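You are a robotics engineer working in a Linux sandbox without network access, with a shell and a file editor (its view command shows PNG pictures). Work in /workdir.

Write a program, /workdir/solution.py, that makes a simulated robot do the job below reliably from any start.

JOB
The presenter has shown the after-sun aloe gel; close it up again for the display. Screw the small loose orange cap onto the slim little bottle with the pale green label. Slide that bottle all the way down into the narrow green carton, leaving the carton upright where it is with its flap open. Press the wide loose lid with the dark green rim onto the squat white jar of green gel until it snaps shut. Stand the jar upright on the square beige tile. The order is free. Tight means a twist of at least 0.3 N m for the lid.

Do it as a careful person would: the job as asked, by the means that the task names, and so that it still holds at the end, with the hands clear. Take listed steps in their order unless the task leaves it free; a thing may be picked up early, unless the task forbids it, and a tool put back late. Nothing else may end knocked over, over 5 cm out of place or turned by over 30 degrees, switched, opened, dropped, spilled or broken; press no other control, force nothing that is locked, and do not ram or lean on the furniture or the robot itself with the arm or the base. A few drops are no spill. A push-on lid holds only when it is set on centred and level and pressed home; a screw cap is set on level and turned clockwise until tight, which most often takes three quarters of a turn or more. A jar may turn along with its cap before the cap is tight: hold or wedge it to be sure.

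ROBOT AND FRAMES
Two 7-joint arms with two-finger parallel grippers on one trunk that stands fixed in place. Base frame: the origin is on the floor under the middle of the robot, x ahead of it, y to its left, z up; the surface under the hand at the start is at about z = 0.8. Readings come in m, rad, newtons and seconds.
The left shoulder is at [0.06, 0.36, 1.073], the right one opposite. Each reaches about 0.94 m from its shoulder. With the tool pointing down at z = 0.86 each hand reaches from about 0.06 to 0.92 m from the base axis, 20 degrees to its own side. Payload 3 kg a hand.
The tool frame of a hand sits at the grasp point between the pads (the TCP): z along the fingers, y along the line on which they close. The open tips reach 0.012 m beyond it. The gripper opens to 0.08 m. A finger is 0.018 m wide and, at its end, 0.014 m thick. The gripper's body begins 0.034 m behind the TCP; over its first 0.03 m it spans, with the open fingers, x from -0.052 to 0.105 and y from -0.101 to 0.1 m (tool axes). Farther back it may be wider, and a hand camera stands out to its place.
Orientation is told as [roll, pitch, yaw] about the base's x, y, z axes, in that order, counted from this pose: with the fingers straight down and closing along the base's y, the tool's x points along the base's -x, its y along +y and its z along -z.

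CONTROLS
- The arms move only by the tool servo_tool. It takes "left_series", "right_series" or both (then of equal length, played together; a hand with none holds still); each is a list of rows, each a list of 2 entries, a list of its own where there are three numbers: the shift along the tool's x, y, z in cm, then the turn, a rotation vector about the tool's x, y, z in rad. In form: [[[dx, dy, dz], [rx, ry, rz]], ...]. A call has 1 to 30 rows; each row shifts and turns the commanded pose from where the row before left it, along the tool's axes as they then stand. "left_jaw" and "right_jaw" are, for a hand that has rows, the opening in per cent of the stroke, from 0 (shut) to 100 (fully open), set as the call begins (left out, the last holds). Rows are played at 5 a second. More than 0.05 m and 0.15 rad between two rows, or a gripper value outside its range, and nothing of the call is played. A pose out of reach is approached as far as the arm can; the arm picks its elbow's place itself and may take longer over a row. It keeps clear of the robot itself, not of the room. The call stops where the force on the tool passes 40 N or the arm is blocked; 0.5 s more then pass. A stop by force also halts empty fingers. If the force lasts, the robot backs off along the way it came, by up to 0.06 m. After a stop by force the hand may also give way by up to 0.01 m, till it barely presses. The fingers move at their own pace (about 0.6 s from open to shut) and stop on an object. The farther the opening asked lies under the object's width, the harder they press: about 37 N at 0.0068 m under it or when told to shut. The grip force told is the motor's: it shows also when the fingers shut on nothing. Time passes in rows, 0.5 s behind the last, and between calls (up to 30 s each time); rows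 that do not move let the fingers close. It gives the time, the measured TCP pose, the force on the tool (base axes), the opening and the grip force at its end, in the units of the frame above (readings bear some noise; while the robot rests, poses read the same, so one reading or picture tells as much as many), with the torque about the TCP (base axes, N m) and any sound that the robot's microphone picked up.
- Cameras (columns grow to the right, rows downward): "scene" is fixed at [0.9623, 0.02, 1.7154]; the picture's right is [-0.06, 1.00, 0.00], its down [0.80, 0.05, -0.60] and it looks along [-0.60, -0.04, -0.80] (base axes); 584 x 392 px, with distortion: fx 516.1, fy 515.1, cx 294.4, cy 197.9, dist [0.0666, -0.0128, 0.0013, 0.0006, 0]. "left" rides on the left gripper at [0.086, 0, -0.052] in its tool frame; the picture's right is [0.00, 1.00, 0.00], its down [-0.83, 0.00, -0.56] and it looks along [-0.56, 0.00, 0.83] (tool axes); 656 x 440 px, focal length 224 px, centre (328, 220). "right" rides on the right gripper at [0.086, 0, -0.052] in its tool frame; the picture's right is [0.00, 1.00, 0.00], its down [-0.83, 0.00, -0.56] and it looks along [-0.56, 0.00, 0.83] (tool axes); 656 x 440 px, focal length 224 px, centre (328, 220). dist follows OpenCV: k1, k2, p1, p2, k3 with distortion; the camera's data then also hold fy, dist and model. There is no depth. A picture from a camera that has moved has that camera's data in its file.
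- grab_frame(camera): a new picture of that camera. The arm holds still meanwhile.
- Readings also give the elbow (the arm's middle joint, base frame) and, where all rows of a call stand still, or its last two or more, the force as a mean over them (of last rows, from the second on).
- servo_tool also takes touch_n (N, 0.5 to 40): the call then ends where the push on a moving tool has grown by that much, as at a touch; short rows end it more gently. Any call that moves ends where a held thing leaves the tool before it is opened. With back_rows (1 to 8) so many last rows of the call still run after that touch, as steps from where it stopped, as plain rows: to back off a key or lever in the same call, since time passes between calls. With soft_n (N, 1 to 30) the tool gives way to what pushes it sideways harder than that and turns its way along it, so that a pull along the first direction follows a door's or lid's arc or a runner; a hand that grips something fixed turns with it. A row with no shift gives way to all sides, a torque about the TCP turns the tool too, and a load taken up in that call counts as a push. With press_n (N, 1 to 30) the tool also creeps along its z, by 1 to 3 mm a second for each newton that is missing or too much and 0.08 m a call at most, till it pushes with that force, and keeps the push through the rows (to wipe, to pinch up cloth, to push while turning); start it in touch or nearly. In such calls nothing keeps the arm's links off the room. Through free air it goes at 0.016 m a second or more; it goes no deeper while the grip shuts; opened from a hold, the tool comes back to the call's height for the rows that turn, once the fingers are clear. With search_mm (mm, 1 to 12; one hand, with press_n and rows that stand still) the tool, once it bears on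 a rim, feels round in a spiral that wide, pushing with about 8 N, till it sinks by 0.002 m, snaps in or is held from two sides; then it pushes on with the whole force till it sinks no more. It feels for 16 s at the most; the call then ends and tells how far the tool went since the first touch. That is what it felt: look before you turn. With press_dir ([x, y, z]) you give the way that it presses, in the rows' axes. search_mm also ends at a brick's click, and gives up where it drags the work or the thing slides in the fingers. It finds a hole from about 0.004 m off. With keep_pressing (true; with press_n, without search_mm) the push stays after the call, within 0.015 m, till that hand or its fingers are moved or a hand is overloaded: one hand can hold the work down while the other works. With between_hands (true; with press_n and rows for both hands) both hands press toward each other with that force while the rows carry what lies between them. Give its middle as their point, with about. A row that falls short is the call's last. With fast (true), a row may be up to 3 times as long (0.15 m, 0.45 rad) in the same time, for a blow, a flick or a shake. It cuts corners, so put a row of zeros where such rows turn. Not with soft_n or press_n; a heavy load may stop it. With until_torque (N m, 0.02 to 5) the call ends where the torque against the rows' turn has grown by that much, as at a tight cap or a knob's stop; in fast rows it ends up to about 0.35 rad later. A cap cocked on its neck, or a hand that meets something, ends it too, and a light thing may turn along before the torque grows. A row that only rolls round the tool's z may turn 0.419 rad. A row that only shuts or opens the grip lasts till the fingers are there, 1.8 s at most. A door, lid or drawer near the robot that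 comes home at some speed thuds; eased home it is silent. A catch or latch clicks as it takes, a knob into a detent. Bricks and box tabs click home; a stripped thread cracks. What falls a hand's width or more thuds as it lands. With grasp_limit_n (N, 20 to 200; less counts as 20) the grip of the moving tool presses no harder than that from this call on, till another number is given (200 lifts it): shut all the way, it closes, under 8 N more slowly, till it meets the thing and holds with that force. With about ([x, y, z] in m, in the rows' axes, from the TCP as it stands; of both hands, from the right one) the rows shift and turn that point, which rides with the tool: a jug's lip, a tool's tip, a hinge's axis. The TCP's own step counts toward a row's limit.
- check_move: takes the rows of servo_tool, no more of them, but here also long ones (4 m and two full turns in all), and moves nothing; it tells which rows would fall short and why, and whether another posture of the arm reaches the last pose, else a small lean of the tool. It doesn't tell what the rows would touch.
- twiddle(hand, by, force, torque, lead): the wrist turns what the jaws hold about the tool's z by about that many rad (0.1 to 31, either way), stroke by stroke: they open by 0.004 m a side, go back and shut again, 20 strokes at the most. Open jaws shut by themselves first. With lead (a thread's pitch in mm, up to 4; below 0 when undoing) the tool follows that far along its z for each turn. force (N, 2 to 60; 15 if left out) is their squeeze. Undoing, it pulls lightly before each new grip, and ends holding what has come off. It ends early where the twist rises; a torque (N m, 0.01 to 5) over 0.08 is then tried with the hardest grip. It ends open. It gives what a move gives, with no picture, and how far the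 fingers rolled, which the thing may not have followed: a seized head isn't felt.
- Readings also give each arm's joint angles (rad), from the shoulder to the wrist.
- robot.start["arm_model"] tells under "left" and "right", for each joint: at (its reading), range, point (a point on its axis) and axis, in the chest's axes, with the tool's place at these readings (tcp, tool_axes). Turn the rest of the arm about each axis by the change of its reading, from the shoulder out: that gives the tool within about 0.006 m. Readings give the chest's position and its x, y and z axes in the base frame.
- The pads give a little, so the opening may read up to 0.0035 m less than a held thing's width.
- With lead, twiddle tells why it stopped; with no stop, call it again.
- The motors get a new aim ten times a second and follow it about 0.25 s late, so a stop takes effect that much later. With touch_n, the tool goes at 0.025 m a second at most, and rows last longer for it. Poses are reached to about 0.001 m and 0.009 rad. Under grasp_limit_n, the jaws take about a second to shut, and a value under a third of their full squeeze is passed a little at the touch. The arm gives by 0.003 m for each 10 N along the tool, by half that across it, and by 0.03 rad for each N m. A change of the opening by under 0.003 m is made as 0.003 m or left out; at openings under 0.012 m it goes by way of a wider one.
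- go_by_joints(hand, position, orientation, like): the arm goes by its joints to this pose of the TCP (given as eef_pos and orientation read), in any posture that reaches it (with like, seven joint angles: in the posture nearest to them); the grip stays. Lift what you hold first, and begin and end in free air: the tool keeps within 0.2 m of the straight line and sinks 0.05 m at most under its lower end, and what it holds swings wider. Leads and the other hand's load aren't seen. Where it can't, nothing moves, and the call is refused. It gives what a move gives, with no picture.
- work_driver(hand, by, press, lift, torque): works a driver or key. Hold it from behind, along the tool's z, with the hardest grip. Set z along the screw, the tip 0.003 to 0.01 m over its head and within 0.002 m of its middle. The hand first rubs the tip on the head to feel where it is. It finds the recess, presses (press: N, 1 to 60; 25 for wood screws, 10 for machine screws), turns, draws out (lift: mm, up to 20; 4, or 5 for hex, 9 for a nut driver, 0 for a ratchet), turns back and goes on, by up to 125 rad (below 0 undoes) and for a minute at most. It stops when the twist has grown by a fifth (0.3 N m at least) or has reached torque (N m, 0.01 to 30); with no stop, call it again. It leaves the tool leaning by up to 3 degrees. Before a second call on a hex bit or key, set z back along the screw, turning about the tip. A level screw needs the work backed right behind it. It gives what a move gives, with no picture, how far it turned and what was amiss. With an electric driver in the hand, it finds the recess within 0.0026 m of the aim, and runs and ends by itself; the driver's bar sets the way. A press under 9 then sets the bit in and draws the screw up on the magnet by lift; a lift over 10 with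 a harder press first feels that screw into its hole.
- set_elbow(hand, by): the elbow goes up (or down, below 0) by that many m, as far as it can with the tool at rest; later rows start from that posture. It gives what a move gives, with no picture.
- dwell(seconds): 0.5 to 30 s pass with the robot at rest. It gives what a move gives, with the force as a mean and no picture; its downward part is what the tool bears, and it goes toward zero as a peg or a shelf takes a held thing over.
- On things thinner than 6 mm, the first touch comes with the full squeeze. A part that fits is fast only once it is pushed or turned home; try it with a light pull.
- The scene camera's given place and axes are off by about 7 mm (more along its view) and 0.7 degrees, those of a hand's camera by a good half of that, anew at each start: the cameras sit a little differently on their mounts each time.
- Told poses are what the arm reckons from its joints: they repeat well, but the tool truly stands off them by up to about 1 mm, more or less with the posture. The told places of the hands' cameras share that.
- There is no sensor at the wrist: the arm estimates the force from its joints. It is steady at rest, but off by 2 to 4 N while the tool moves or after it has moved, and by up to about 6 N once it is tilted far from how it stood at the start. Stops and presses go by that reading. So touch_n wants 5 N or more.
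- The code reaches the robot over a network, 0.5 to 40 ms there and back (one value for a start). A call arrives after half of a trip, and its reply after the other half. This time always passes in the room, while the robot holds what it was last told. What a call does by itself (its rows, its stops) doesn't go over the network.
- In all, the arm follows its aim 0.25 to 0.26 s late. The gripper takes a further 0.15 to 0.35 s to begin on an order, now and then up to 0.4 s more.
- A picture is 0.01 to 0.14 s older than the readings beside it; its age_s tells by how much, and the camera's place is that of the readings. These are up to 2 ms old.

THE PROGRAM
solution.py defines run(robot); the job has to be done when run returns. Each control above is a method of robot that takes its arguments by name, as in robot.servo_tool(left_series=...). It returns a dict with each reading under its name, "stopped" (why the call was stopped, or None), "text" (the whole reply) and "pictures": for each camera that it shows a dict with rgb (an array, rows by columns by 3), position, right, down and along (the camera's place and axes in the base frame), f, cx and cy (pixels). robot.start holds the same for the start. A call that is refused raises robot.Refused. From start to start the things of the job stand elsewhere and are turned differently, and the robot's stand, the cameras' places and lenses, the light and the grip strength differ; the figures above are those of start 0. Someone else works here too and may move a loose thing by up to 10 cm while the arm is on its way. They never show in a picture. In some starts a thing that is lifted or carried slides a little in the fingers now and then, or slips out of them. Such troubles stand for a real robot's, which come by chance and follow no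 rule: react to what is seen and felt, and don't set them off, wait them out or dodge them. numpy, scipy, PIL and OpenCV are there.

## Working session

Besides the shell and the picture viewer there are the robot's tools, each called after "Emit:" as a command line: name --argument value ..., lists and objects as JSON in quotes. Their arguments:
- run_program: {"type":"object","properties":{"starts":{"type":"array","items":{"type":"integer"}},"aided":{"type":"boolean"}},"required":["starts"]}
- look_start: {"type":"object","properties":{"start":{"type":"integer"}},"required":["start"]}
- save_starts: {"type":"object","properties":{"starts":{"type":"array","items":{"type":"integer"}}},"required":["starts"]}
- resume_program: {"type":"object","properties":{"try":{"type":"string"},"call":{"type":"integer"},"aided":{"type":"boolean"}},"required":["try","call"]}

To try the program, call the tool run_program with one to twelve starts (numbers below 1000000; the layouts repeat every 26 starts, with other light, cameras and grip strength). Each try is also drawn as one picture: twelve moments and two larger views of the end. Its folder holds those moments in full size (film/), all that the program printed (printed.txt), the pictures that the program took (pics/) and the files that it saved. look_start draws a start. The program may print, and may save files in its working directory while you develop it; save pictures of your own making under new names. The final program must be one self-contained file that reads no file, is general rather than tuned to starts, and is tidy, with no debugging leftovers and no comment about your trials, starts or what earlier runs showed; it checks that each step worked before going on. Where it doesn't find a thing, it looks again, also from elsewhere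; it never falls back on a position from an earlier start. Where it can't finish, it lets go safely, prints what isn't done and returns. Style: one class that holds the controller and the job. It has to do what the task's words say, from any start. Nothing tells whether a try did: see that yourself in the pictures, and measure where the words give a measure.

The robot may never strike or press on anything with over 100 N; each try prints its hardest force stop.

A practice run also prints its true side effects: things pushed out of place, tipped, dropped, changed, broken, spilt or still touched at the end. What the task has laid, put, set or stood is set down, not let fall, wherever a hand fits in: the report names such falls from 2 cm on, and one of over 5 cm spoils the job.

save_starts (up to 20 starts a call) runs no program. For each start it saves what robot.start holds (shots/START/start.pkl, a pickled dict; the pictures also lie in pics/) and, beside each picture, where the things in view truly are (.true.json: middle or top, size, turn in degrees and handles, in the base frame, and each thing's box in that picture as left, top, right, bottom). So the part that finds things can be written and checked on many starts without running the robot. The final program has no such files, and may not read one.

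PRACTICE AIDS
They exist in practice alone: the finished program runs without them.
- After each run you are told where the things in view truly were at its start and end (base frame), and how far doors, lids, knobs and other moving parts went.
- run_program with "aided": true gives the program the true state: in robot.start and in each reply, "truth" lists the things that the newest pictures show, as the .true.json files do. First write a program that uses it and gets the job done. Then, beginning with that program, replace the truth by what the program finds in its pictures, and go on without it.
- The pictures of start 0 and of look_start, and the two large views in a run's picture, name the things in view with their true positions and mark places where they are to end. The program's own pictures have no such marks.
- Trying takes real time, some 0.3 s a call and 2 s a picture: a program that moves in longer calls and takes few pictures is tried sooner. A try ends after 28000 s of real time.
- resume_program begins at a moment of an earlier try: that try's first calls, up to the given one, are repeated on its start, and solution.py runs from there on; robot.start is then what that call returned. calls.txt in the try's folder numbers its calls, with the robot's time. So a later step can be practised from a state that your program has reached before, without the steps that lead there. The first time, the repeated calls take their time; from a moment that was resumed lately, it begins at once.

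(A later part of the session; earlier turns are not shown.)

```bash
cd /workdir/dev && cat src/d_job.py
```

```text
    # ---- Picking and placing ----

    def held(self, hand, pose=None):
        """The place of the hand's load with the hand at that pose, or where it is aimed."""
        pose, grip = self.aim[hand] if pose is None else pose, self.load[hand][1]
        return np.r_[placed(grip[:3], pose)[0], pose[3:] + grip[3:]]

    def over(self, hand, point, yaw):
        """The pose at which the hand's load is upright with its foot at the point."""
        pose = np.r_[np.zeros(3), -self.load[hand][1][3:5], yaw]
        pose[:3] = point[:3] - self.held(hand, pose)[:3]
        return pose

    def sight(self, hand, name, pose):
        """Goes to the pose and finds the thing anew from there, else from higher up and other sides."""
        high = max(pose[2] + 0.02, TABLE + 0.2 - (self.load[hand][1][2] if self.load[hand] else 0.0))
        way = np.sign(self.mid_yaw(hand, pose) - pose[5])
        for lookout in [pose] + [np.r_[self.at[name][:2], high, 0.0, 0.0, pose[5] + turn * way] for turn in (1.2, 2.4)]:
            self.travel(hand, lookout)
            if self.observe(hand, name):
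                return
        raise RuntimeError(f"the {name} is not where it was")

    def approach(self, hand, name, plan, *heights):
        """Comes in to these heights over the planned pose, and gives the pose that suits the thing as last seen."""
        top = GRIP[name][0] if name in GRIP else 0.0
        for _ in range(4):
            pose, before = plan(), self.obstacles()
            if pose is None:
                raise RuntimeError(f"the {hand} hand cannot get at the {name}")
            for height in heights:
                was, near = self.at[name], backed(pose, height)
                self.sight(hand, name, near)
                if np.abs(self.obstacles() - before).max() > 0.01:
                    break
                if abs(self.aim[hand][5] - near[5]) > 0.5:
                    self.travel(hand, near)
                pose = pose + np.r_[along(self.at[name], top) - along(was, top), np.zeros(3)]
            else:
                return pose
        raise RuntimeError(f"the {name} does not stay where it was seen")

    def holds(self, name):
        """The ways to take a thing as it rests, best first: height along it, width there and leans of the hand."""
        height, width, _ = GRIP[name]
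        body = [(z, 2 * ROUND[name][0]) for z in (0.06, 0.085, 0.025) if "bottle" in name]
        if self.at[name][4] == 0:
            return [(height, width, (0.0,)), (height, width, LEANS)] + [(*hold, (-0.8, 0.8, 1.2)) for hold in body[:2]]
        ends = [END_TO_END] if name == "cap" and lies(self.at[name]) else []
        return [(height, width, STEEP)] + [(*hold, (0.0, *LEANS)) for hold in [(height, width)] + body + ends]

    def grip_stance(self, hand, name, hold=None, place=None, without=()):
        """The pose for taking a thing with that hold, from straight above if none is given, or None."""
        place = self.at[name] if place is None else place
        height, width, leans = hold or (*GRIP[name][:2], (0.0,))
        point = along(place, height)
        point[2] = max(point[2], lowest(name, place) + GRIP["cap"][0])
        yaws = None
        if lies(place):
            yaw = place[5] + np.pi / 2 * ((height, width) == END_TO_END)
            yaws = [yaw] if leans == STEEP else [yaw, yaw + np.pi]
        return self.stance(hand, point, GRIP[name][2], (name, *without), leans, yaws)

    def pick(self, hand, name, hold=None):
        self.park(OTHER[hand])
        width, gap = (hold or GRIP[name])[1], GRIP[name][2]
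        self.jaws(hand, gap)
        afar = 0.2 - GRIP[name][0] * (self.at[name][4] == 0)
        pose = self.approach(hand, name, lambda: self.grip_stance(hand, name, hold), afar, 0.04)
        self.move(hand, backed(pose, 0.04), backed(pose, 0.018))
        if self.touch(hand, pose, 8.0) and self.pose(hand)[2] > pose[2] + 0.002:
            raise RuntimeError(f"the fingers met something above the {name}")
        if self.pose(hand)[2] < pose[2] - 0.001:
            self.move(hand, raised(self.aim[hand], 0.001))
        self.jaws(hand, 0.0)
        if not -0.004 < self.opening(hand) - width < (0.008 if self.at[name][4] else 0.001):
            self.jaws(hand, gap)
            raise RuntimeError(f"the fingers missed the {name}")
        place, at = self.at.pop(name), self.pose(hand)
        foot, axis = (place - at)[:3] @ turn_of(at), turn_of(place)[:, 2] @ turn_of(at)
        self.load[hand] = (name, np.array([foot[0], 0.0, foot[2], 0.0, np.arctan2(axis[0], axis[2]), 0.0]))
        self.gap[hand] = width
        self.move(hand, backed(pose, 0.025), step=0.01)
        self.move(hand, backed(pose, 0.06), step=0.02)
        if name in CLOSED:
            self.check_whole(hand, place)
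        self.observe(hand)

    def settled(self, hand, pose, ground):
        """The place where the load comes to rest if it is let go at that pose, on ground of that height."""
        rest, radius = self.held(hand, pose), ROUND[self.load[hand][0]][0]
        if abs(rest[4]) < 0.5:
            return np.r_[rest[:2], ground, np.zeros(3)]
        return np.r_[rest[:2], ground + radius, 0.0, np.pi / 2, rest[5] + np.pi * (rest[4] < 0)]

    def put_stance(self, hand, place):
        """The pose that sets the load on the place: upright, or else lying so that it can be stood up next."""
        name, grip = self.load[hand]
        radius, height = ROUND[name]
        wanted = np.pi / 2 * (abs(self.held(hand)[4]) > 2.4) - grip[4]
        leans = [lean for lean in wanted + np.arange(0, 0.5 * np.arctan(2 * radius / height), 0.1) if abs(lean) < 0.9]
        fallback = None
        for lean in leans + [self.aim[hand][4]]:
            point = place[:3] - [0, 0, lowest(name, self.held(hand, np.array([0, 0, 0, 0, lean, 0.0])))]
            for pose in self.stances(hand, point, GRIP[name][2], leans=(lean,), laden=True):
                pose[2] = point[2]
                rest = self.settled(hand, pose, place[2])
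                if not lies(rest) or self.grip_stance(hand, name, (*GRIP[name][:2], STEEP), rest) is not None:
                    return pose
                fallback = pose if fallback is None else fallback
        return fallback

    def put(self, hand, place):
        name, pose = self.load[hand][0], self.put_stance(hand, place)
        if pose is None:
            raise RuntimeError(f"there is no room to put the {name} down")
        self.travel(hand, raised(pose, 0.03))
        if not self.touch(hand, raised(pose, -0.015)):
            raise RuntimeError(f"the {name} did not come to stand")
        self.at[name] = self.settled(hand, self.aim[hand], place[2])
        self.release(hand, GRIP[name][2])
        self.move(hand, backed(self.aim[hand], 0.05))

    def release(self, hand, gap):
        self.load[hand] = None
        self.jaws(hand, gap)

    def set_on(self, hand, seat, depth):
        """Lowers a cap or lid at points ever farther round its seat, till it sinks past the rim."""
        name = self.load[hand][0]
        for k in range(20):
            pose = seat + np.r_[0.0005 * np.sqrt(k) * np.array([np.cos(2.4 * k), np.sin(2.4 * k)]), np.zeros(4)]
            above = raised(pose, depth + 0.004)
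            self.move(hand, raised(self.aim[hand], above[2] - self.aim[hand][2]) if k else raised(above, 0.01), above)
            if not self.touch(hand, raised(pose, -0.006), step=0.003):
                raise RuntimeError(f"there is nothing under the {name}")
            if self.pose(hand)[2] < seat[2] + 0.5 * depth:
                return
        raise RuntimeError(f"the {name} does not go over the rim")

    def by_space(self, spots, near, skip=(), least=0.0):
        """Those spots with that much bare table around them, the roomiest and nearest first."""
        points = np.vstack([self.obstacles(skip), self.clutter])
        tall = np.where(points[:, 2] > TABLE + 0.07, 0.06, 0.0)
        apart = np.linalg.norm(points[:, :2] - spots[:, None, :2], axis=2)
        merit = 5 * (apart - tall).min(axis=1, initial=0.12) - np.linalg.norm(spots - near[:3], axis=1)
        return [spots[k] for k in np.argsort(-merit) if apart[k].min(initial=1.0) > least]

    def free_spot(self, name, hands, near):
        """A bare place with room around it that all these hands reach."""
        spots = block([0.3, -0.4, TABLE], [0.8, 0.44, TABLE], (26, 43, 1))
        for hand in hands:
            spots = spots[np.abs(np.linalg.norm((spots - self.shoulder(hand))[:, :2], axis=1) - 0.59) < 0.14]
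        for spot in self.by_space(spots, near, (name,), ROUND[name][0] + 0.02):
            place = np.r_[spot, np.zeros(3)]
            if all(self.grip_stance(hand, name, place=place) is not None for hand in hands):
                return place
        raise RuntimeError(f"there is no free spot for the {name}")

    def taker(self, name, first, without=()):
        """A hand and a hold with which a thing can be taken where it is, or None."""
        return next(((hand, hold) for hold in self.holds(name) for hand in (first, OTHER[first])
                     if self.grip_stance(hand, name, hold, without=without) is not None), None)

    def bring(self, name, to):
        """Sets a thing on a free spot within reach of the hand 'to'."""
        hand, hold = self.taker(name, to) or (None, None)
        if hand is None:
            raise RuntimeError(f"no hand can get at the {name}")
        spot = self.free_spot(name, {hand, to}, self.at[name])
        self.pick(hand, name, hold)
        self.put(hand, spot)

    def lay_open(self, name, hand):
        """Sees to it, with as few moves as will do, that the hand can take a thing from above; a fallen one is moved once."""
        others = sorted(set(ROUND) & set(self.at) - {name})
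        few = [(), *combinations(others, 1)]
        for moves in few + [(name,), *combinations(others, 2)] + [(*first, name) for first in few[1:]]:
            if ((name in moves or not self.at[name][4] and self.grip_stance(hand, name, without=moves) is not None)
                    and all(self.taker(moved, hand, moves[:k]) for k, moved in enumerate(moves))):
                for moved in moves:
                    self.bring(moved, hand)
                return
        raise RuntimeError(f"the {name} is hemmed in")

    def take(self, hand, name):
        """Gets a thing into the hand, gripped from straight above, also out of the other hand."""
        if self.load[OTHER[hand]]:
            self.put(OTHER[hand], self.free_spot(name, HANDS, self.aim[OTHER[hand]]))
        if not self.load[hand]:
            self.lay_open(name, hand)
            self.pick(hand, name)

    def make_ready(self, *names):
        """Checks that these things have been found, and stands up those that have fallen over."""
        for _ in range(6):
            for name in names:
                if name not in self.at:
                    raise RuntimeError(f"the {name} is not to be seen")
            if self.upset and "cap" in names:
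                self.study_cap()
            fallen = [name for name in names if self.at[name][4]]
            if not fallen:
                return
            self.lay_open(fallen[0], "left")
            self.survey()
        raise RuntimeError(f"the {fallen[0]} does not stand up")

    # ---- The bottle ----

    def stroke_stance(self, hand):
        """The first pose of a long clockwise stroke over the bottle, or None."""
        point = self.at["bottle"][:3] + [0, 0, GRIP["capped bottle"][0]]
        first, last = (np.r_[point, 0.0, 0.0, self.mid_yaw(hand, point) + yaw] for yaw in (2.4, -2.4))
        room = self.room(hand, between(first, last, 1.0, 0.15), self.obstacles(("bottle", "cap")), GRIP["cap"][2])
        return first if room > 0.01 and self.comes_to(hand, first) and self.reaches(hand, last) else None

    def screw(self, hand, angle, sink=0.0, **options):
        """Turns the load clockwise about the upright through its top, sinking by that much on the way."""
        start = self.aim[hand]
        top = along(self.held(hand), ROUND[self.load[hand][0]][1] - 0.008)
        shares = np.linspace(0.0, 1.0, 2 + int(abs(angle) / 0.12))[1:]
        return self.glide(hand, *[np.r_[placed(start[:3] - top, np.r_[top - [0, 0, sink * share], 0, 0, -angle * share])[0],
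                                        start[3:] - [0, 0, angle * share]] for share in shares], **options)

    def screw_cap_on(self, hand):
        """Screws the cap onto the standing bottle and lifts the two by it."""
        if self.stroke_stance(hand) is None:
            self.bring("bottle", hand)
        self.take(hand, "cap")
        self.begun.add("capped bottle")
        yaw = self.approach(hand, "bottle", lambda: self.stroke_stance(hand), 0.04)[5]
        self.set_on(hand, self.over(hand, raised(self.at["bottle"], 0.112), yaw), 0.0095)
        seat = self.pose(hand)[2]
        self.glide(hand, raised(self.aim[hand], -0.0025))
        stopped = self.screw(hand, 4.8, 0.0024)
        self.check_loads()
        self.load[hand] = ("capped bottle", raised(np.r_[self.load[hand][1][:3], np.zeros(3)], -CLOSED["capped bottle"][2]))
        sunk, place = seat - self.pose(hand)[2], self.at.pop("bottle")
        self.move(hand, raised(self.aim[hand], 0.04), step=0.01)
        self.check_whole(hand, place)
        self.observe(hand)
        if stopped or sunk < 0.0012:
            raise RuntimeError("the cap did not take the thread")

    def meeting(self, hand):
        """Where the bottle's foot is held, and the poses from which the other hand grips it from the side.

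        It is so high that the level forearm passes over everything on the table."""
        helper, points = OTHER[hand], np.vstack([self.obstacles(), self.clutter])
        spots = block([0.45, -0.05, 1.03], [0.6, 0.1, 1.09], (4, 4, 3)) * [1, SIDE[hand], 1]
        for spot in self.by_space(spots, self.aim[hand]):
            side = np.r_[spot, 0.0, -1.45, SIDE[hand] * np.pi / 2]
            ready = side - np.r_[0.0, 0.07 * SIDE[hand], np.zeros(4)]
            foot = np.r_[spot - [0, 0, 0.05], 0.0, 0.0, self.mid_yaw(hand, spot) + 2.0]
            top = self.over(hand, foot, foot[5])
            if (self.room(helper, [side, ready], points, STROKE) > 0.025
                    and self.room(hand, between(top, top - [0, 0, 0, 0, 0, 4.0], 1.0, 0.3), points, 0.044, True) > 0.025
                    and self.reaches(helper, side, ready) and self.reaches(hand, top)):
                return foot, ready, side
        raise RuntimeError("there is no room for the hands to meet")

    def tighten_cap(self, hand):
        """The other hand holds the bottle while this one twists the cap tight and grips it anew by its top."""
        helper = OTHER[hand]
        foot, ready, side = self.meeting(hand)
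        self.travel(hand, self.over(hand, foot, foot[5]))
        self.observe(hand)
        self.move(hand, self.over(hand, foot, foot[5]))
        self.jaws(helper, STROKE)
        above = np.r_[ready[0], ready[1] - 0.08 * SIDE[hand], 1.18, ready[3:]]
        self.move(helper, above)
        try:
            self.move(helper, ready - np.r_[0.0, 0.02 * SIDE[hand], np.zeros(4)], ready)
            self.move(helper, side, step=0.02)
            self.jaws(helper, 0.0)
            if abs(self.opening(helper) - 2 * ROUND["bottle"][0]) > 0.004:
                raise RuntimeError("the bottle is not between the fingers")
            self.twist(hand)
            self.made_fast.add("cap")
            name, grip = self.load[hand]
            self.jaws(hand, GRIP[name][2])
            lift = 0.129 + grip[2]
            self.move(hand, raised(self.aim[hand], lift))
            self.jaws(hand, 0.0)
            self.load[hand], self.gap[hand] = (name, raised(grip, -lift)), GRIP[name][1]
        finally:
            self.jaws(helper, STROKE)
            self.move(helper, ready, above)
            self.park(helper)

    def twist(self, hand):
        """Turns the cap on till the fingers slip, and checks the twist that the two wrists have felt."""
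        def between_wrists():
            return (self.now[hand + "_torque"][2] - self.now[OTHER[hand] + "_torque"][2]) / 2

        slack, felt = between_wrists(), []
        for step in range(16):
            self.screw(hand, 0.23)
            self.check_loads()
            felt.append(between_wrists() - slack)
            if step >= 9 and np.convolve(felt, np.ones(3) / 3, "valid").max() > TIGHT:
                self.screw(hand, -0.03)
                return
        raise RuntimeError("the cap does not get tight")

    def carton_stance(self, hand):
        """The pose with the fingertips just over the carton's mouth, clear of the flap, or None."""
        place = self.at["carton"]
        yaws = [place[5] + turn + off for turn in (0.0, np.pi) for off in (-0.5, 0.0, 0.5)]
        return self.stance(hand, place[:3] + [0, 0, CARTON[2] + TIP + 0.002], 0.032, ("carton", "capped bottle"),
                           yaws=yaws, least=0.005)

    def box_bottle(self, hand):
        pose = self.approach(hand, "carton", lambda: self.carton_stance(hand), 0.165)
        mouth = self.over(hand, raised(self.at["carton"], CARTON[2] + 0.008), pose[5])
        self.move(hand, raised(mouth, 0.02), mouth, step=0.02)
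        self.begun.add("full carton")
        deep = raised(mouth, pose[2] - mouth[2])
        if self.touch(hand, deep, step=0.005) and self.pose(hand)[2] > deep[2] + 0.005:
            raise RuntimeError("the bottle caught on the carton")
        self.release(hand, 0.032)
        self.at["full carton"] = self.at.pop("carton")
        self.park(hand)

    def bottle_is_packed(self):
        return "full carton" in self.at

    def pack_bottle(self):
        self.make_ready("carton", *(["capped bottle"] if "capped bottle" in self.at else ["bottle", "cap"]))
        if "bottle" in self.at:
            self.screw_cap_on("left")
        if "cap" not in self.made_fast:
            self.take("left", "capped bottle")
            self.tighten_cap("left")
        hand = next((hand for hand in HANDS if self.carton_stance(hand) is not None), "left")
        self.take(hand, "capped bottle")
        self.box_bottle(hand)

    # ---- The jar ----

    def lid_stance(self, hand):
        return self.stance(hand, self.at["jar"][:3] + [0, 0, 0.057], STROKE, ("jar", "lid"))

    def tile_stance(self, hand):
        """The pose over the tile's middle, or near it, at which the hand can stand the jar, or None."""
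        points = self.at["tile"][:3] + [0, 0, TILE[1] + 0.057] + np.vstack([np.zeros(3), 0.012 * circle(6)])
        poses = (self.stance(hand, point, STROKE, ("jar", "shut jar")) for point in points)
        return next((pose for pose in poses if pose is not None), None)

    def shut_jar(self, hand):
        """Presses the lid onto the standing jar till it snaps, and lifts the two by it."""
        if self.lid_stance(hand) is None:
            self.bring("jar", hand)
        self.take(hand, "lid")
        self.begun.add("shut jar")
        yaw = self.approach(hand, "jar", lambda: self.lid_stance(hand), 0.07)[5]
        self.heard = ""
        self.set_on(hand, self.over(hand, raised(self.at["jar"], 0.0448), yaw), 0.0045)
        for _ in range(6):
            self.glide(hand, raised(self.aim[hand], -0.003), step=0.002)
            if "snap" in self.heard or self.now[hand + "_ft_force"][2] > 26:
                break
        if "snap" not in self.heard:
            raise RuntimeError("the lid did not snap")
        self.made_fast.add("lid")
        grip = self.load[hand][1]
        self.load[hand] = ("shut jar", np.r_[grip[:2], self.at.pop("jar")[2] - self.pose(hand)[2], np.zeros(3)])
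        self.move(hand, raised(self.pose(hand), 0.025), step=0.005)

    def jar_is_stood(self):
        if not {"shut jar", "tile"} <= set(self.at) or "lid" not in self.made_fast:
            return False
        jar, tile = self.at["shut jar"], self.at["tile"]
        return jar[4] == 0 and np.abs((jar - tile)[:3] @ turn_of(tile))[:2].max() < TILE[0] - ROUND["jar"][0]

    def stand_jar(self):
        self.make_ready("tile", *(["shut jar"] if "shut jar" in self.at else ["jar", "lid"]))
        hands = sorted(HANDS[::-1], key=lambda hand: (self.tile_stance(hand) is None) + 2 * sum(
            self.grip_stance(hand, name) is None for name in ("jar", "lid") if name in self.at))
        if "jar" in self.at:
            self.shut_jar(hands[0])
        hand = next((hand for hand in hands if self.tile_stance(hand) is not None), hands[0])
        self.take(hand, "shut jar")
        self.made_fast.add("lid")
        pose = self.approach(hand, "tile", lambda: self.tile_stance(hand), 0.11)
        self.put(hand, np.r_[pose[:2], TABLE + TILE[1]])
        self.park(hand)

    # ---- The job ----

    def let_go(self, hand):
        """Sets down what the hand holds, on a free spot if it can, and takes the hand out of the way."""
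        self.aim[hand] = self.pose(hand)
        with suppress(RuntimeError):
            if self.load[hand]:
                self.move(hand, raised(self.aim[hand], 0.05), step=0.01)
                self.observe(hand)
        with suppress(RuntimeError):
            if self.load[hand]:
                self.put(hand, self.free_spot(self.load[hand][0], (hand,), self.aim[hand]))
        with suppress(RuntimeError):
            if self.load[hand]:
                self.touch(hand, raised(self.aim[hand], TABLE - self.aim[hand][2]))
                self.release(hand, GRIP[self.load[hand][0]][2])
        with suppress(RuntimeError):
            self.park(hand)

    def work(self):
        tasks = [(self.pack_bottle, self.bottle_is_packed, "the bottle is not capped and in its carton"),
                 (self.stand_jar, self.jar_is_stood, "the jar is not shut and on its tile")]
        for tries_left in range(10, -1, -1):
            try:
                self.survey()
                undone = [task for task, is_done, _ in tasks if not is_done()]
                if not undone or not tries_left:
                    break
                for task in undone:
                    task()
            except (RuntimeError, self.robot.Refused) as setback:
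                print("Setback:", setback)
                for hand in HANDS:
                    self.let_go(hand)
                self.upset, self.slant = True, self.chance.uniform(-2.0, 2.0)
                tasks.reverse()
        for _, is_done, lack in tasks:
            if not is_done():
                print("Not done:", lack)
```

```bash
cd /workdir/dev && cat src/x_dev.py src/y_drop.py src/y_upset.py src/y_plain.py src/z_run.py build.sh tw.py tw2.py lg.sh dl.sh sub.py; python tw.py 021
```

```text
import json, traceback, time
class Dev(AloeGelJob):
    def __init__(self, robot):
        super().__init__(robot)
        self.f = open("out.txt", "w"); self.T = {}; self.calls = 0; self.shots = []; self.absorb(robot.start)
    def absorb(self, reply):
        for t in reply.get("truth") or []:
            n = t["name"]
            if n == "lid": n = "cap" if t["size"][0] < 0.04 else "lid"
            if n == "gel carton" and "top" in t: continue
            n = {"aloe gel bottle": "bottle", "aloe gel jar": "jar", "gel carton": "carton", "swatch tile": "tile"}.get(n, n)
            if n in ("cap", "bottle", "jar", "lid", "carton", "tile"): self.T[n] = t
    def note(self, *a):
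        print("  #", *[np.round(x, 4) if isinstance(x, (float, np.ndarray)) else x for x in a], file=self.f, flush=True)
    def who(self):
        return "/".join(list(dict.fromkeys(f.name for f in traceback.extract_stack()[:-2] if f.name not in ("glide", "servo", "sight", "run", "work", "<module>", "_run_code", "_run_module_as_main", "move", "look")))[-2:])
    def servo(self, hand, rows, **o):
        before = dict(self.T)
        s = super().servo(hand, rows, **o); self.calls += 1; self.absorb(self.now); n = self.now
        ch = [f"{k}{v['centre']}y{v['yaw']:.0f}t{v['tilt']}" for k, v in self.T.items() if k in before and (v["centre"], v["yaw"], v["tilt"]) != (before[k]["centre"], before[k]["yaw"], before[k]["tilt"])]
        print(f"{self.calls} t{n['time']:.0f} {self.who()} {hand[0]} {n[hand+'_eef_pos']}{n[hand+'_orientation']} F{n[hand+'_ft_force']} Tz{n[hand+'_torque'][2]}/{n[OTHER[hand]+'_torque'][2]} o{n[hand+"_opening"]} g{n[hand+"_gripper_force"]} {("E", n[hand+"_elbow"], np.round(n[hand+"_joint angles"],2).tolist()) if self.JOINTS or abs(n[hand+"_orientation"][1]) > 0.5 else ""} {('TOUCH' if 'as much as was asked' in (s or '') else s or '')[:120]} {n.pop('heard', '')} {' '.join(ch)}".replace(", ", ","), file=self.f, flush=True)
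        return s
    def look(self, hand):
        robot = self.robot; got = {}
        class R:
            start = robot.start
            def grab_frame(s, camera): got.update(robot.grab_frame(camera=camera)); return got
        self.robot = R()
        try: v = super().look(hand)
        finally: self.robot = robot
        self.calls += 1; self.absorb(got); L = self.load[hand]
        self.shots.append(dict(call=self.calls, cam=hand, tag=self.who(), truth=dict(self.T), pose=self.pose(hand).tolist(), opening=self.opening(hand), load=L and (L[0], L[1].tolist()), at={k: p.tolist() for k, p in self.at.items()}))
        json.dump(self.shots, open("shots.json", "w")); self.note("shot", len(self.shots) - 1, self.who())
        return v
    def err(self, n, p):
        t = self.T.get({"capped bottle": "bottle", "shut jar": "jar", "full carton": "carton"}.get(n, n))
        if t is None: return np.round(p, 3).tolist()
        return np.round(1e3 * (placed(np.array([0, 0, t["size"][2] / 2]), p)[0] - t["centre"]), 1).tolist()
    def search(self, views, name, rest, reach):
        s, p = super().search(views, name, rest, reach); self.sc[name] = max(self.sc.get(name, 0), round(float(s), 2)); return s, p
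    sc = {}; JOINTS = False
    def find_things(self, views):
        self.sc = {}; m = super().find_things(views)
        self.note("found", {n: (self.sc[n], self.err(n, p), round(float(p[4]), 1)) for n, p in self.at.items()}, "missing", [(n, self.sc[n]) for n in m], len(self.clutter)); return m
    def observe(self, hand, wanted=None):
        old = dict(self.at); self.sc = {}; r = super().observe(hand, wanted)
        self.note("saw", wanted, r, wanted and (self.sc[wanted], self.err(wanted, self.at[wanted])), [("MOVED", n, self.sc[n], self.err(n, p)) for n, p in self.at.items() if n != wanted and p is not old[n] or np.linalg.norm((p - old[n])[:2]) > 0.012]); return r
    def judge(self, *a):
        r = super().judge(*a); self.best = max(getattr(self, "best", 0), r[0]); return r
    def inspect(self, hand, view):
        self.best = 0
        try: super().inspect(hand, view)
        finally: n, g = self.load[hand]; self.note("held", n, round(float(self.best), 2), g, self.err(n, self.held(hand, self.pose(hand))))
    def let_go(self, hand):
        if hand == "left": self.note("SETBACK", traceback.format_exc().strip().splitlines()[-1])
        super().let_go(hand)


PLAN = ["cap"]; TILT = 0.45
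class Drop(Dev):
    def __init__(self, robot):
        super().__init__(robot)
        self.rng = np.random.default_rng(int(robot.start["pictures"]["scene"]["rgb"].sum()) % 100000)
        self.plan = {n: 1 for n in PLAN}
    def travel(self, hand, goal):
        n = self.load[hand] and self.load[hand][0]
        if n in self.plan:
            self.plan[n] -= 1
            if self.plan[n] == 0:
                if TILT:
                    spot = self.free_spot(n, (hand,), self.aim[hand]); part = raised(self.over(hand, spot, self.mid_yaw(hand, spot) + self.rng.uniform(-2, 2)), 0.03)
                    super().travel(hand, part); part = part + [0, 0, 0, 0, TILT, 0]; self.move(hand, part); goal = part
                else:
                    share = self.rng.uniform(0.3, 0.9); part = self.aim[hand] + share * (goal - self.aim[hand]); part[2] = goal[2]
                    super().travel(hand, part)
                    self.glide(hand, part + (goal - part) * 0.9, step=0.02, **{hand + "_jaw": min(100, 100 * (self.gap[hand] + 0.004) / STROKE)})
                self.note("DROP", n)
                self.servo(hand, [STILL] * 3, **{hand + "_jaw": 100}); self.servo(hand, [STILL], **{hand + "_jaw": 0}); self.check_loads()
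        super().travel(hand, goal)


def run(robot):
    Drop(robot).work()


def run(robot):
    Dev.JOINTS = True; job = Dev(robot); job.upset = True; job.begun = {"capped bottle", "shut jar"}; job.made_fast = {"lid"}
    job.tile = np.array([0.453, -0.274, 0.8, 0, 0, np.radians(41)])
    job.work()


def run(robot):
    Dev(robot).work()


def run(robot):
    AloeGelJob(robot).work()
#!/bin/bash
# build.sh final | build.sh TAIL
cd /workdir/dev/src
if [ "$1" = final ]; then cat a_head.py b_motion.py c_vision.py d_job.py z_run.py > ../../solution.py
else cat a_head.py b_motion.py c_vision.py d_job.py x_dev.py y_$1.py > ../../solution.py; fi
python -m py_compile ../../solution.py && wc -l ../../solution.py
import re,glob,sys,numpy as np
for r in sorted(sum((glob.glob(f"/workdir/runs/{p}*") for p in sys.argv[1:]),[])):
    L=[l for l in open(r+"/out.txt") if not l.startswith("  #")]
    ks=[k for k,l in enumerate(L) if "twist/screw" in l]
    if not ks: continue
    k0=ks[0]; k1=k0
    while "twist/screw" in L[k1]: k1+=1
    T=lambda l:[float(x) for x in re.search(r"Tz(\S+)/(\S+)",l).groups()]
    hb,lb=T(L[k0-1]); tw=np.array([T(l) for l in L[k0:k1-1]]); g=re.search(r" g([\d.]+)",L[k0]).group(1)
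    rel=[];b=c=None
    for l in L[:k1]:
        m=re.search(r"bottle\[[^]]*\]y(-?\d+)",l); b=int(m.group(1)) if m else b
        m=re.search(r"cap\[[^]]*\]y(-?\d+)",l); c=int(m.group(1)) if m else c
        rel.append((c-b)%360 if b is not None and c is not None else None)
    after=T(L[k1])
    print(r[-4:],g,"base L %.2f H %.2f | last4 L %.2f dL %.2f dH %.2f | released L %.2f H %.2f"%(lb,hb,tw[-4:,0].mean(),tw[-4:,0].mean()-lb,hb-tw[-4:,1].mean(),*after),rel[k0-1:k1][:10])
import re,glob,sys,numpy as np
for r in sorted(sum((glob.glob(f"/workdir/runs/{p}*") for p in sys.argv[1:]),[])):
    L=[l for l in open(r+"/out.txt") if not l.startswith("  #")]
    ks=[k for k,l in enumerate(L) if "twist/screw" in l]
    if not ks: continue
    k0=ks[0]; k1=k0
    while "twist/screw" in L[k1]: k1+=1
    S=json=__import__("json").load(open(r+"/shots.json")); b=c=None
    for s in S[:6]:
        b=s["truth"].get("bottle",{}).get("yaw",b); c=s["truth"].get("cap",{}).get("yaw",c)
    rel=[];B=[]
    for l in L:
        m=re.search(r"bottle\[[^]]*\]y(-?\d+)",l); b=int(m.group(1)) if m else b
        m=re.search(r"cap\[[^]]*\]y(-?\d+)",l); c=int(m.group(1)) if m else c
        rel.append(c-b); B.append(b)
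    ks=max(k for k,l in enumerate(L[:k0]) if "set_on/touch" in l)
    print(r[-13:-10],r[-4:],re.search(r" g([\d.]+)",L[k0]).group(1),[int((rel[ks]-x)%360) for x in rel[k0-1:k1+1]][:14],"b",[int((B[k0-1]-x+5)%360-5) for x in B[k0:k1]][:12])
#!/bin/bash
# lg.sh RUN [pattern to drop]
grep -v "survey\|park\|# shot\|saw None False None \[\]${2:+\\|$2}" /workdir/runs/$1*/out.txt | sed 's/ F\[[^]]*\]//' | cut -c1-${W:-230}
#!/bin/bash
# dl.sh RUN N : log after the drop
./lg.sh $1 | sed "s/ Tz[^ ]*//; s/found.*\('$3': ([^)]*)\).*/found \1/" | awk '/DROP/{f=1} f' | grep -v "$4\|twist\|jaws\|# found {" | sed 's/ g[0-9.]* / /' | cut -c1-165 | head -$2
def sub(p,a,b):
    s=open(p).read(); assert s.count(a)==1,(p,a,s.count(a)); open(p,"w").write(s.replace(a,b))
def between(p,a,b,new):
    s=open(p).read(); i=s.index(a); k=s.index(b,i); open(p,"w").write(s[:i]+new+s[k:])
A,B,C,D,X="src/a_head.py","src/b_motion.py","src/c_vision.py","src/d_job.py","src/x_dev.py"
2010 30.9 base L 0.06 H 0.12 | last4 L 0.45 dL 0.39 dH 0.38 | released L 0.06 H 0.08 [309, 299, 293, 288, 281, 281, 281, 280, 280, 280]
2011 29.8 base L -0.05 H -0.27 | last4 L 0.50 dL 0.55 dH 0.48 | released L 0.05 H -0.36 [195, 187, 180, 175, 174, 173, 172, 172, 167, 167]
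2013 31.0 base L -0.01 H 0.48 | last4 L 0.37 dL 0.38 dH 0.28 | released L -0.03 H 0.66 [339, 329, 323, 310, 311, 311, 310, 311, 311, 311]
2015 29.0 base L 0.07 H -0.59 | last4 L 0.35 dL 0.28 dH 0.12 | released L -0.41 H -0.17 [141, 128, 121, 118, 114, 113, 113, 113, 112, 112]
2019 37.9 base L -0.28 H 0.33 | last4 L 0.25 dL 0.53 dH 0.34 | released L -0.16 H 0.32 [344, 336, 330, 324, 324, 323, 322, 322, 322, 322]
2021 34.1 base L 0.09 H 0.37 | last4 L 0.47 dL 0.38 dH 0.64 | released L 0.03 H 0.14 [11, 359, 354, 352, 350, 350, 349, 350, 350, 350]
```

```bash
cd /workdir/dev && ls ../runs/021_start2019 && cat ../runs/021_start2019/printed.txt | tail -30; grep "twist\|tighten" ../runs/021_start2019/out.txt | cut -c1-260; echo; grep "twist\|tighten" ../runs/021_start2015/out.txt | cut -c1-260
```

```text
calls.txt
film
film.png
out.txt
pics
printed.txt
shots.json
solution.py
Setback: the cap slipped out of the left hand
95 t155 tighten_cap/travel l [0.6012,0.1007,1.1038][0.003,0.007,0.759] F[0.1,0.4,-1.1] Tz-0.23/-0.02 o0.0228 g38.2    bottle[0.601,0.101,1.04]y-126t0 cap[0.601,0.101,1.097]y-142t0
  # shot 23 tighten_cap/observe
97 t156 pack_bottle/tighten_cap l [0.6003,0.0994,1.1047][0.004,0.007,0.768] F[0.3,-0.4,-1.8] Tz-0.34/-0.03 o0.0228 g38.3    bottle[0.6,0.099,1.041]y-126t0 cap[0.601,0.099,1.098]y-142t0
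98 t157 tighten_cap/jaws r [0.3322,-0.5602,1.2004][-0.002,0.004,0.003] F[0.4,0.0,1.7] Tz-0.03/-0.33 o0.0799 g0.1    cap[0.601,0.1,1.098]y-142t0
99 t162 pack_bottle/tighten_cap r [0.6007,-0.0494,1.1785][0.017,-1.447,1.56] F[-1.0,-0.4,4.0] Tz0.14/-0.27 o0.0799 g0.1 ('E',[0.284,-0.574,1.1772],[2.11,-1.28,-1.42,2.15,0.12,0.44,-1.4])   cap[0.6,0.1,1.098]y-142t0
100 t164 pack_bottle/tighten_cap r [0.5998,0.0299,1.0293][0.021,-1.449,1.55] F[-0.9,-0.5,4.7] Tz0.21/-0.21 o0.0799 g0.0 ('E',[0.34,-0.5261,1.1],[2.35,-1.46,-1.65,2.12,0.04,0.24,-1.59])   bottle[0.6,0.1,1.041]y-126t0 cap[0.601,0.1,1.098]y-142t0
101 t165 pack_bottle/tighten_cap r [0.5989,0.1002,1.0295][0.024,-1.449,1.545] F[-1.5,-0.1,2.0] Tz0.22/-0.36 o0.0799 g0.0 ('E',[0.367,-0.4679,1.097],[2.55,-1.47,-1.66,2.01,0.04,0.16,-1.57])   bottle[0.6,0.099,1.041]y-126t0
102 t166 tighten_cap/jaws r [0.599,0.1002,1.0296][0.011,-1.449,1.559] F[0.2,0.1,2.1] Tz0.33/-0.28 o0.0287 g38.3 ('E',[0.367,-0.4679,1.097],[2.55,-1.47,-1.66,2.01,0.04,0.16,-1.57])   bottle[0.599,0.099,1.041]y-126t1 cap[0.6,0.1,1.098]y-142t1
103 t167 twist/screw l [0.5999,0.1002,1.1046][-0.007,0.003,0.543] F[-1.6,-1.8,-0.5] Tz-0.18/0.2 o0.0228 g37.9    bottle[0.599,0.099,1.041]y-131t1 cap[0.6,0.1,1.098]y-155t1
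104 t168 twist/screw l [0.6003,0.1005,1.1047][-0.001,0.002,0.318] F[1.4,-1.2,-1.4] Tz0.14/0.05 o0.0224 g37.8    bottle[0.599,0.1,1.041]y-135t1 cap[0.6,0.1,1.098]y-165t1
105 t169 twist/screw l [0.6,0.1001,1.1046][-0.002,0.005,0.087] F[-2.5,0.1,0.3] Tz0.3/-0.3 o0.0224 g37.5    bottle[0.6,0.099,1.041]y-135t1 cap[0.601,0.1,1.098]y-171t1
106 t170 twist/screw l [0.6008,0.1001,1.1046][0.0,-0.002,-0.154] F[1.1,-0.7,-0.1] Tz0.0/-0.12 o0.0228 g38.4    bottle[0.599,0.1,1.041]y-135t1 cap[0.599,0.1,1.098]y-171t1
107 t171 twist/screw l [0.6004,0.0999,1.1044][0.004,0.001,-0.373] F[-1.5,-0.2,-0.7] Tz0.22/-0.28 o0.0228 g37.8    bottle[0.6,0.099,1.041]y-135t1 cap[0.601,0.1,1.098]y-172t1
108 t172 twist/screw l [0.6006,0.0996,1.1045][0.002,-0.002,-0.611] F[1.4,-0.6,0.3] Tz0.18/-0.02 o0.0228 g38.1    bottle[0.599,0.1,1.041]y-135t1 cap[0.599,0.101,1.098]y-173t0
109 t173 twist/screw l [0.5997,0.1005,1.1045][0.002,0.005,-0.834] F[-0.7,-0.4,-0.3] Tz0.29/-0.06 o0.0228 g38.2    bottle[0.6,0.1,1.041]y-135t1 cap[0.6,0.1,1.098]y-173t1
110 t174 twist/screw l [0.6005,0.0997,1.1044][0.004,-0.002,-1.068] F[0.5,-1.5,-0.9] Tz0.26/0.05 o0.0228 g38.3    bottle[0.599,0.1,1.041]y-135t1 cap[0.6,0.101,1.098]y-173t1
111 t175 twist/screw l [0.6002,0.1002,1.1045][0.002,0.0,-1.297] F[-1.5,-0.7,-0.2] Tz0.27/-0.09 o0.0228 g38.1    bottle[0.6,0.1,1.041]y-135t1 cap[0.6,0.1,1.098]y-173t1
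112 t176 twist/screw l [0.6,0.0997,1.1044][0.002,0.005,-1.532] F[-0.6,-3.4,-0.2] Tz0.17/0.06 o0.0228 g37.7    cap[0.6,0.101,1.098]y-173t1
113 t177 twist/screw l [0.5999,0.0997,1.1043][0.0,0.005,-1.517] F[-1.0,-2.2,0.1] Tz-0.13/0.41 o0.0228 g38.0    bottle[0.599,0.1,1.041]y-135t1 cap[0.6,0.101,1.098]y-172t1
114 t178 tighten_cap/jaws l [0.6005,0.1002,1.1045][0.0,0.005,-1.499] F[0.0,-0.1,0.6] Tz-0.16/0.32 o0.0439 g0.0    
115 t179 pack_bottle/tighten_cap l [0.6004,0.1003,1.1092][0.0,0.003,-1.499] F[-0.1,0.2,0.0] Tz-0.45/0.31 o0.0439 g0.0    
116 t180 tighten_cap/jaws l [0.6002,0.1003,1.1091][0.0,0.003,-1.499] F[-0.8,0.6,0.2] Tz-0.44/0.24 o0.0224 g37.8    bottle[0.6,0.1,1.041]y-135t1
117 t182 tighten_cap/jaws r [0.5993,0.1005,1.0296][0.052,-1.449,1.517] F[-0.7,-0.6,2.2] Tz0.25/-0.45 o0.0799 g0.0 ('E',[0.3669,-0.4679,1.0969],[2.55,-1.47,-1.66,2.01,0.04,0.16,-1.57])   
118 t184 pack_bottle/tighten_cap r [0.5995,-0.0502,1.1807][0.011,-1.443,1.562] F[-1.1,1.1,2.0] Tz0.12/-0.13 o0.0799 g0.0 ('E',[0.2819,-0.575,1.1769],[2.11,-1.28,-1.41,2.16,0.11,0.44,-1.38])   bottle[0.6,0.099,1.041]y-135t1 cap[0.6,0.1,1.097]y-172t1
119 t188 tighten_cap/park r [0.3302,-0.5601,1.1938][0.012,0.002,-0.003] F[-0.5,2.6,0.9] Tz0.07/-0.12 o0.0799 g0.1    cap[0.601,0.1,1.097]y-172t1

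114 t189 tighten_cap/travel l [0.4995,0.0547,1.1208][-0.009,0.009,0.325] F[1.0,1.9,-2.3] Tz-0.14/0.03 o0.023 g29.3    bottle[0.499,0.054,1.059]y147t1 cap[0.499,0.054,1.116]y-72t1
115 t190 tighten_cap/travel l [0.5018,0.0517,1.1318][-0.009,0.007,0.597] F[-0.7,2.7,-1.9] Tz-0.05/0.02 o0.023 g29.1    bottle[0.501,0.051,1.07]y163t1 cap[0.502,0.051,1.127]y-57t1
  # shot 27 tighten_cap/observe
117 t191 pack_bottle/tighten_cap l [0.5046,0.0528,1.1271][-0.005,0.04,0.606] F[1.3,0.9,-0.9] Tz-0.1/0.0 o0.023 g28.8    bottle[0.502,0.051,1.065]y163t2 cap[0.504,0.053,1.122]y-56t2
118 t191 tighten_cap/jaws r [0.3305,-0.5595,1.1999][-0.002,0.002,0.003] F[-0.4,0.7,-2.9] Tz0.0/-0.11 o0.08 g0.1    
119 t196 pack_bottle/tighten_cap r [0.4989,-0.0989,1.1789][0.009,-1.445,1.571] F[-2.8,-2.3,-1.3] Tz-0.55/0.02 o0.08 g0.0 ('E',[0.2,-0.636,1.1779],[1.78,-1.31,-1.28,2.52,0.18,0.39,-1.4])   bottle[0.502,0.051,1.066]y163t2
120 t198 pack_bottle/tighten_cap r [0.5003,-0.0206,1.0589][-0.007,-1.447,1.576] F[-2.8,-4.3,-2.3] Tz-0.45/0.08 o0.08 g0.1 ('E',[0.282,-0.5941,1.1262],[2.07,-1.4,-1.56,2.52,0.12,0.12,-1.6])   
121 t199 pack_bottle/tighten_cap r [0.5001,0.0502,1.0598][0.026,-1.452,1.543] F[-3.0,-4.2,-4.2] Tz-0.51/0.03 o0.08 g0.0 ('E',[0.33,-0.5369,1.1221],[2.3,-1.41,-1.57,2.42,0.12,-0.0,-1.58])   bottle[0.502,0.051,1.065]y163t2
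122 t201 tighten_cap/jaws r [0.5009,0.0497,1.0595][0.071,-1.452,1.494] F[-0.4,-3.4,-3.8] Tz-0.59/0.07 o0.0285 g29.4 ('E',[0.33,-0.5369,1.1221],[2.3,-1.41,-1.57,2.42,0.12,-0.0,-1.58])   bottle[0.501,0.051,1.066]y163t3 cap[0.503,0.053,1.122]y-56t3
123 t202 twist/screw l [0.5042,0.052,1.1273][-0.007,0.04,0.384] F[-1.5,1.8,-1.2] Tz0.24/-0.74 o0.023 g29.0    bottle[0.501,0.05,1.066]y163t3 cap[0.504,0.052,1.122]y-69t3
124 t202 twist/screw l [0.5043,0.0515,1.1272][-0.003,0.04,0.161] F[-4.8,4.6,-0.8] Tz0.39/-0.93 o0.023 g29.2    bottle[0.502,0.051,1.066]y159t2 cap[0.504,0.051,1.122]y-80t2
125 t203 twist/screw l [0.5039,0.0505,1.1272][-0.009,0.039,-0.075] F[-3.5,2.7,-1.0] Tz0.27/-0.67 o0.023 g29.2    bottle[0.502,0.049,1.066]y152t1 cap[0.503,0.05,1.122]y-90t1
126 t205 twist/screw l [0.5049,0.049,1.1272][-0.005,0.038,-0.298] F[-3.4,3.2,-1.1] Tz0.34/-0.8 o0.0227 g28.7    bottle[0.502,0.049,1.066]y151t1 cap[0.503,0.05,1.122]y-95t1
127 t206 twist/screw l [0.5042,0.0497,1.1269][0.002,0.042,-0.53] F[-3.2,6.2,-1.7] Tz0.04/-0.51 o0.0227 g29.1    bottle[0.502,0.051,1.066]y139t1 cap[0.502,0.051,1.122]y-108t1
128 t207 twist/screw l [0.5038,0.047,1.1272][0.0,0.042,-0.759] F[0.0,2.7,-2.0] Tz0.36/-0.67 o0.0227 g28.9    bottle[0.502,0.049,1.066]y126t1 cap[0.502,0.048,1.122]y-121t1
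129 t208 twist/screw l [0.5032,0.0476,1.1272][0.003,0.045,-0.993] F[-2.6,7.1,-1.7] Tz0.21/-0.67 o0.0227 g28.5    bottle[0.502,0.051,1.066]y113t1 cap[0.502,0.05,1.122]y-134t1
130 t208 twist/screw l [0.5024,0.0464,1.1268][-0.002,0.049,-1.218] F[0.9,5.4,-1.1] Tz0.33/-0.55 o0.0227 g28.7    bottle[0.501,0.051,1.065]y102t3 cap[0.502,0.049,1.122]y-146t3
131 t209 twist/screw l [0.5009,0.0456,1.1271][0.0,0.042,-1.451] F[0.8,4.0,-2.6] Tz0.28/-0.56 o0.0225 g29.3    bottle[0.5,0.051,1.066]y89t3 cap[0.501,0.048,1.122]y-159t3
132 t210 twist/screw l [0.5002,0.0471,1.127][-0.007,0.046,-1.684] F[1.4,7.1,-0.7] Tz0.18/-0.72 o0.0225 g29.1    bottle[0.5,0.053,1.066]y76t4 cap[0.5,0.049,1.122]y-171t3
133 t211 twist/screw l [0.4982,0.0454,1.1271][-0.015,0.045,-1.915] F[2.5,2.9,-1.8] Tz0.29/-0.74 o0.0227 g29.2    bottle[0.499,0.053,1.066]y63t5 cap[0.499,0.048,1.122]y176t5
134 t212 twist/screw l [0.4976,0.0464,1.127][-0.02,0.045,-2.142] F[2.4,4.3,-3.2] Tz0.35/-0.71 o0.0225 g28.6    bottle[0.5,0.053,1.066]y50t5 cap[0.499,0.048,1.122]y163t5
135 t213 twist/screw l [0.4967,0.0469,1.1273][-0.021,0.038,-2.372] F[2.2,6.1,-2.3] Tz0.4/-0.75 o0.0227 g29.4    bottle[0.5,0.053,1.066]y38t5 cap[0.498,0.049,1.122]y150t5
136 t214 twist/screw l [0.4958,0.0478,1.1275][-0.023,0.033,-2.607] F[0.3,2.7,-3.0] Tz0.2/-0.45 o0.0227 g28.8    bottle[0.5,0.053,1.066]y24t4 cap[0.498,0.049,1.122]y137t4
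137 t215 twist/screw l [0.4956,0.0486,1.1274][-0.023,0.033,-2.826] F[3.3,5.2,-0.9] Tz0.44/-0.92 o0.0227 g29.0    bottle[0.499,0.053,1.066]y12t4 cap[0.498,0.049,1.122]y125t4
138 t216 twist/screw l [0.4953,0.0491,1.1273][-0.014,0.033,-3.065] F[2.6,0.6,-2.2] Tz0.14/-0.48 o0.0227 g29.0    bottle[0.499,0.051,1.066]y-2t2 cap[0.498,0.049,1.122]y111t3
139 t217 tighten_cap/jaws r [0.4995,0.0507,1.0597][0.014,-1.45,1.557] F[-2.0,-1.7,-1.4] Tz-0.41/-0.17 o0.08 g0.0 ('E',[0.33,-0.5373,1.123],[2.3,-1.41,-1.57,2.42,0.11,-0.0,-1.58])   bottle[0.5,0.051,1.066]y-2t3
140 t219 pack_bottle/tighten_cap r [0.4996,-0.1001,1.1798][0.021,-1.451,1.548] F[-2.2,-1.7,-4.1] Tz-0.51/-0.09 o0.08 g0.1 ('E',[0.2,-0.6371,1.1729],[1.78,-1.32,-1.28,2.52,0.15,0.38,-1.37])   bottle[0.499,0.051,1.066]y-2t3 cap[0.497,0.049,1.123]y111t3
141 t224 tighten_cap/park r [0.3295,-0.5602,1.1999][0.0,0.0,0.0] F[1.2,0.1,-0.4] Tz-0.04/-0.06 o0.08 g0.0    cap[0.497,0.049,1.122]y111t3
174 t279 tighten_cap/travel l [0.499,0.0502,1.1353][-0.002,0.012,0.602] F[1.8,0.9,0.7] Tz0.02/-0.08 o0.023 g29.2    bottle[0.499,0.05,1.073]y-73t1 cap[0.5,0.05,1.129]y40t1
  # shot 37 tighten_cap/observe
176 t280 pack_bottle/tighten_cap l [0.4985,0.0492,1.1354][-0.004,0.002,0.6] F[1.6,2.5,-0.2] Tz0.02/-0.08 o0.023 g29.3    bottle[0.499,0.049,1.072]y-73t0 cap[0.499,0.05,1.129]y40t0
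177 t280 tighten_cap/jaws r [0.3299,-0.5599,1.1994][0.001,0.003,-0.004] F[0.6,-2.0,-1.6] Tz-0.08/0.02 o0.08 g0.0    
178 t286 pack_bottle/tighten_cap r [0.4999,-0.0997,1.1799][-0.045,-1.449,1.62] F[-2.8,-3.1,-2.6] Tz-0.52/-0.04 o0.08 g0.0 ('E',[0.204,-0.639,1.164],[1.79,-1.35,-1.29,2.52,0.08,0.39,-1.33])   bottle[0.499,0.049,1.073]y-73t0
179 t287 pack_bottle/tighten_cap r [0.4999,-0.0206,1.0593][0.049,-1.45,1.524] F[-1.5,-2.4,-3.0] Tz-0.43/-0.02 o0.08 g0.0 ('E',[0.2822,-0.5951,1.1161],[2.07,-1.43,-1.57,2.52,0.01,0.13,-1.51])   bottle[0.499,0.049,1.072]y-73t0 cap[0.499,0.049,1.129]y40t0
180 t288 pack_bottle/tighten_cap r [0.5003,0.0497,1.0595][-0.01,-1.452,1.574] F[-2.5,-4.8,-2.7] Tz-0.55/-0.01 o0.08 g0.0 ('E',[0.3301,-0.538,1.1161],[2.3,-1.43,-1.59,2.42,0.01,-0.01,-1.5])   
181 t290 tighten_cap/jaws r [0.5,0.05,1.0595][-0.008,-1.452,1.573] F[-2.8,-4.5,-2.4] Tz-0.59/-0.03 o0.0283 g29.0 ('E',[0.3301,-0.538,1.1161],[2.3,-1.43,-1.59,2.42,0.01,-0.01,-1.5])   bottle[0.5,0.049,1.072]y-73t0
182 t291 twist/screw l [0.4985,0.0493,1.1353][-0.001,0.003,0.384] F[0.6,0.3,-1.4] Tz0.28/-0.71 o0.023 g28.5    bottle[0.5,0.05,1.072]y-76t0 cap[0.5,0.05,1.129]y36t0
183 t292 twist/screw l [0.4984,0.0497,1.1354][-0.002,0.005,0.15] F[2.6,-0.6,0.0] Tz0.56/-0.98 o0.0227 g29.2    
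184 t292 twist/screw l [0.4983,0.0501,1.1353][-0.002,0.005,-0.089] F[0.8,1.4,0.2] Tz0.35/-0.82 o0.023 g28.8    bottle[0.5,0.05,1.072]y-77t0
185 t294 twist/screw l [0.4986,0.0505,1.1353][-0.003,0.007,-0.318] F[1.5,2.0,-1.9] Tz0.38/-0.92 o0.0227 g28.6    cap[0.5,0.05,1.129]y35t0
186 t294 twist/screw l [0.499,0.0508,1.1352][-0.002,0.007,-0.545] F[3.3,0.6,0.3] Tz0.36/-0.88 o0.023 g28.8    bottle[0.499,0.05,1.072]y-77t0 cap[0.499,0.05,1.129]y36t0
187 t295 twist/screw l [0.499,0.0513,1.1352][-0.003,0.002,-0.777] F[0.6,0.1,0.8] Tz0.47/-0.88 o0.023 g28.6    bottle[0.5,0.05,1.072]y-77t0 cap[0.5,0.05,1.129]y35t0
188 t296 twist/screw l [0.4989,0.0513,1.1354][0.0,0.002,-1.006] F[-0.3,1.8,-1.1] Tz0.27/-0.84 o0.023 g29.2    cap[0.5,0.05,1.129]y36t0
189 t297 twist/screw l [0.4992,0.0516,1.1354][-0.005,0.003,-1.234] F[0.8,-0.2,-0.6] Tz0.46/-0.9 o0.0227 g29.3    cap[0.5,0.05,1.129]y35t0
190 t298 twist/screw l [0.4995,0.0522,1.1354][-0.002,0.007,-1.468] F[0.7,2.4,1.0] Tz0.42/-0.9 o0.023 g28.4    bottle[0.5,0.049,1.072]y-77t0 cap[0.5,0.049,1.129]y35t0
191 t299 twist/screw l [0.4997,0.0519,1.1354][-0.003,0.003,-1.693] F[1.9,0.5,-0.8] Tz0.39/-0.76 o0.023 g29.2    bottle[0.5,0.05,1.072]y-77t0 cap[0.499,0.05,1.129]y35t0
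192 t300 twist/screw l [0.4998,0.0519,1.1354][-0.003,0.004,-1.675] F[0.6,0.8,-0.8] Tz0.09/-0.48 o0.0227 g28.6    cap[0.5,0.05,1.129]y36t0
193 t301 tighten_cap/jaws l [0.4998,0.0519,1.1354][-0.003,0.003,-1.667] F[0.7,1.0,-0.4] Tz0.02/-0.44 o0.0437 g0.0    
194 t302 pack_bottle/tighten_cap l [0.4999,0.052,1.1396][-0.003,0.003,-1.667] F[1.0,1.8,-1.4] Tz-0.04/-0.42 o0.0437 g0.1    
195 t303 tighten_cap/jaws l [0.5,0.052,1.1397][-0.001,0.003,-1.667] F[1.3,2.0,-1.2] Tz-0.03/-0.43 o0.0225 g29.2    
196 t304 tighten_cap/jaws r [0.5,0.05,1.06][-0.017,-1.452,1.581] F[-2.3,-1.8,-2.5] Tz-0.43/-0.04 o0.08 g0.1 ('E',[0.3301,-0.538,1.1171],[2.3,-1.43,-1.59,2.42,0.01,-0.01,-1.5])   cap[0.499,0.05,1.129]y36t0
197 t306 pack_bottle/tighten_cap r [0.4992,-0.0993,1.1804][0.044,-1.445,1.525] F[-1.1,-2.7,-3.6] Tz-0.25/0.01 o0.08 g0.1 ('E',[0.204,-0.6389,1.1632],[1.79,-1.35,-1.29,2.53,0.06,0.38,-1.3])   cap[0.5,0.05,1.129]y36t0
198 t311 tighten_cap/park r [0.3313,-0.5615,1.1977][0.005,-0.007,0.0] F[0.4,-0.1,-2.6] Tz-0.07/0.01 o0.08 g0.1    
```

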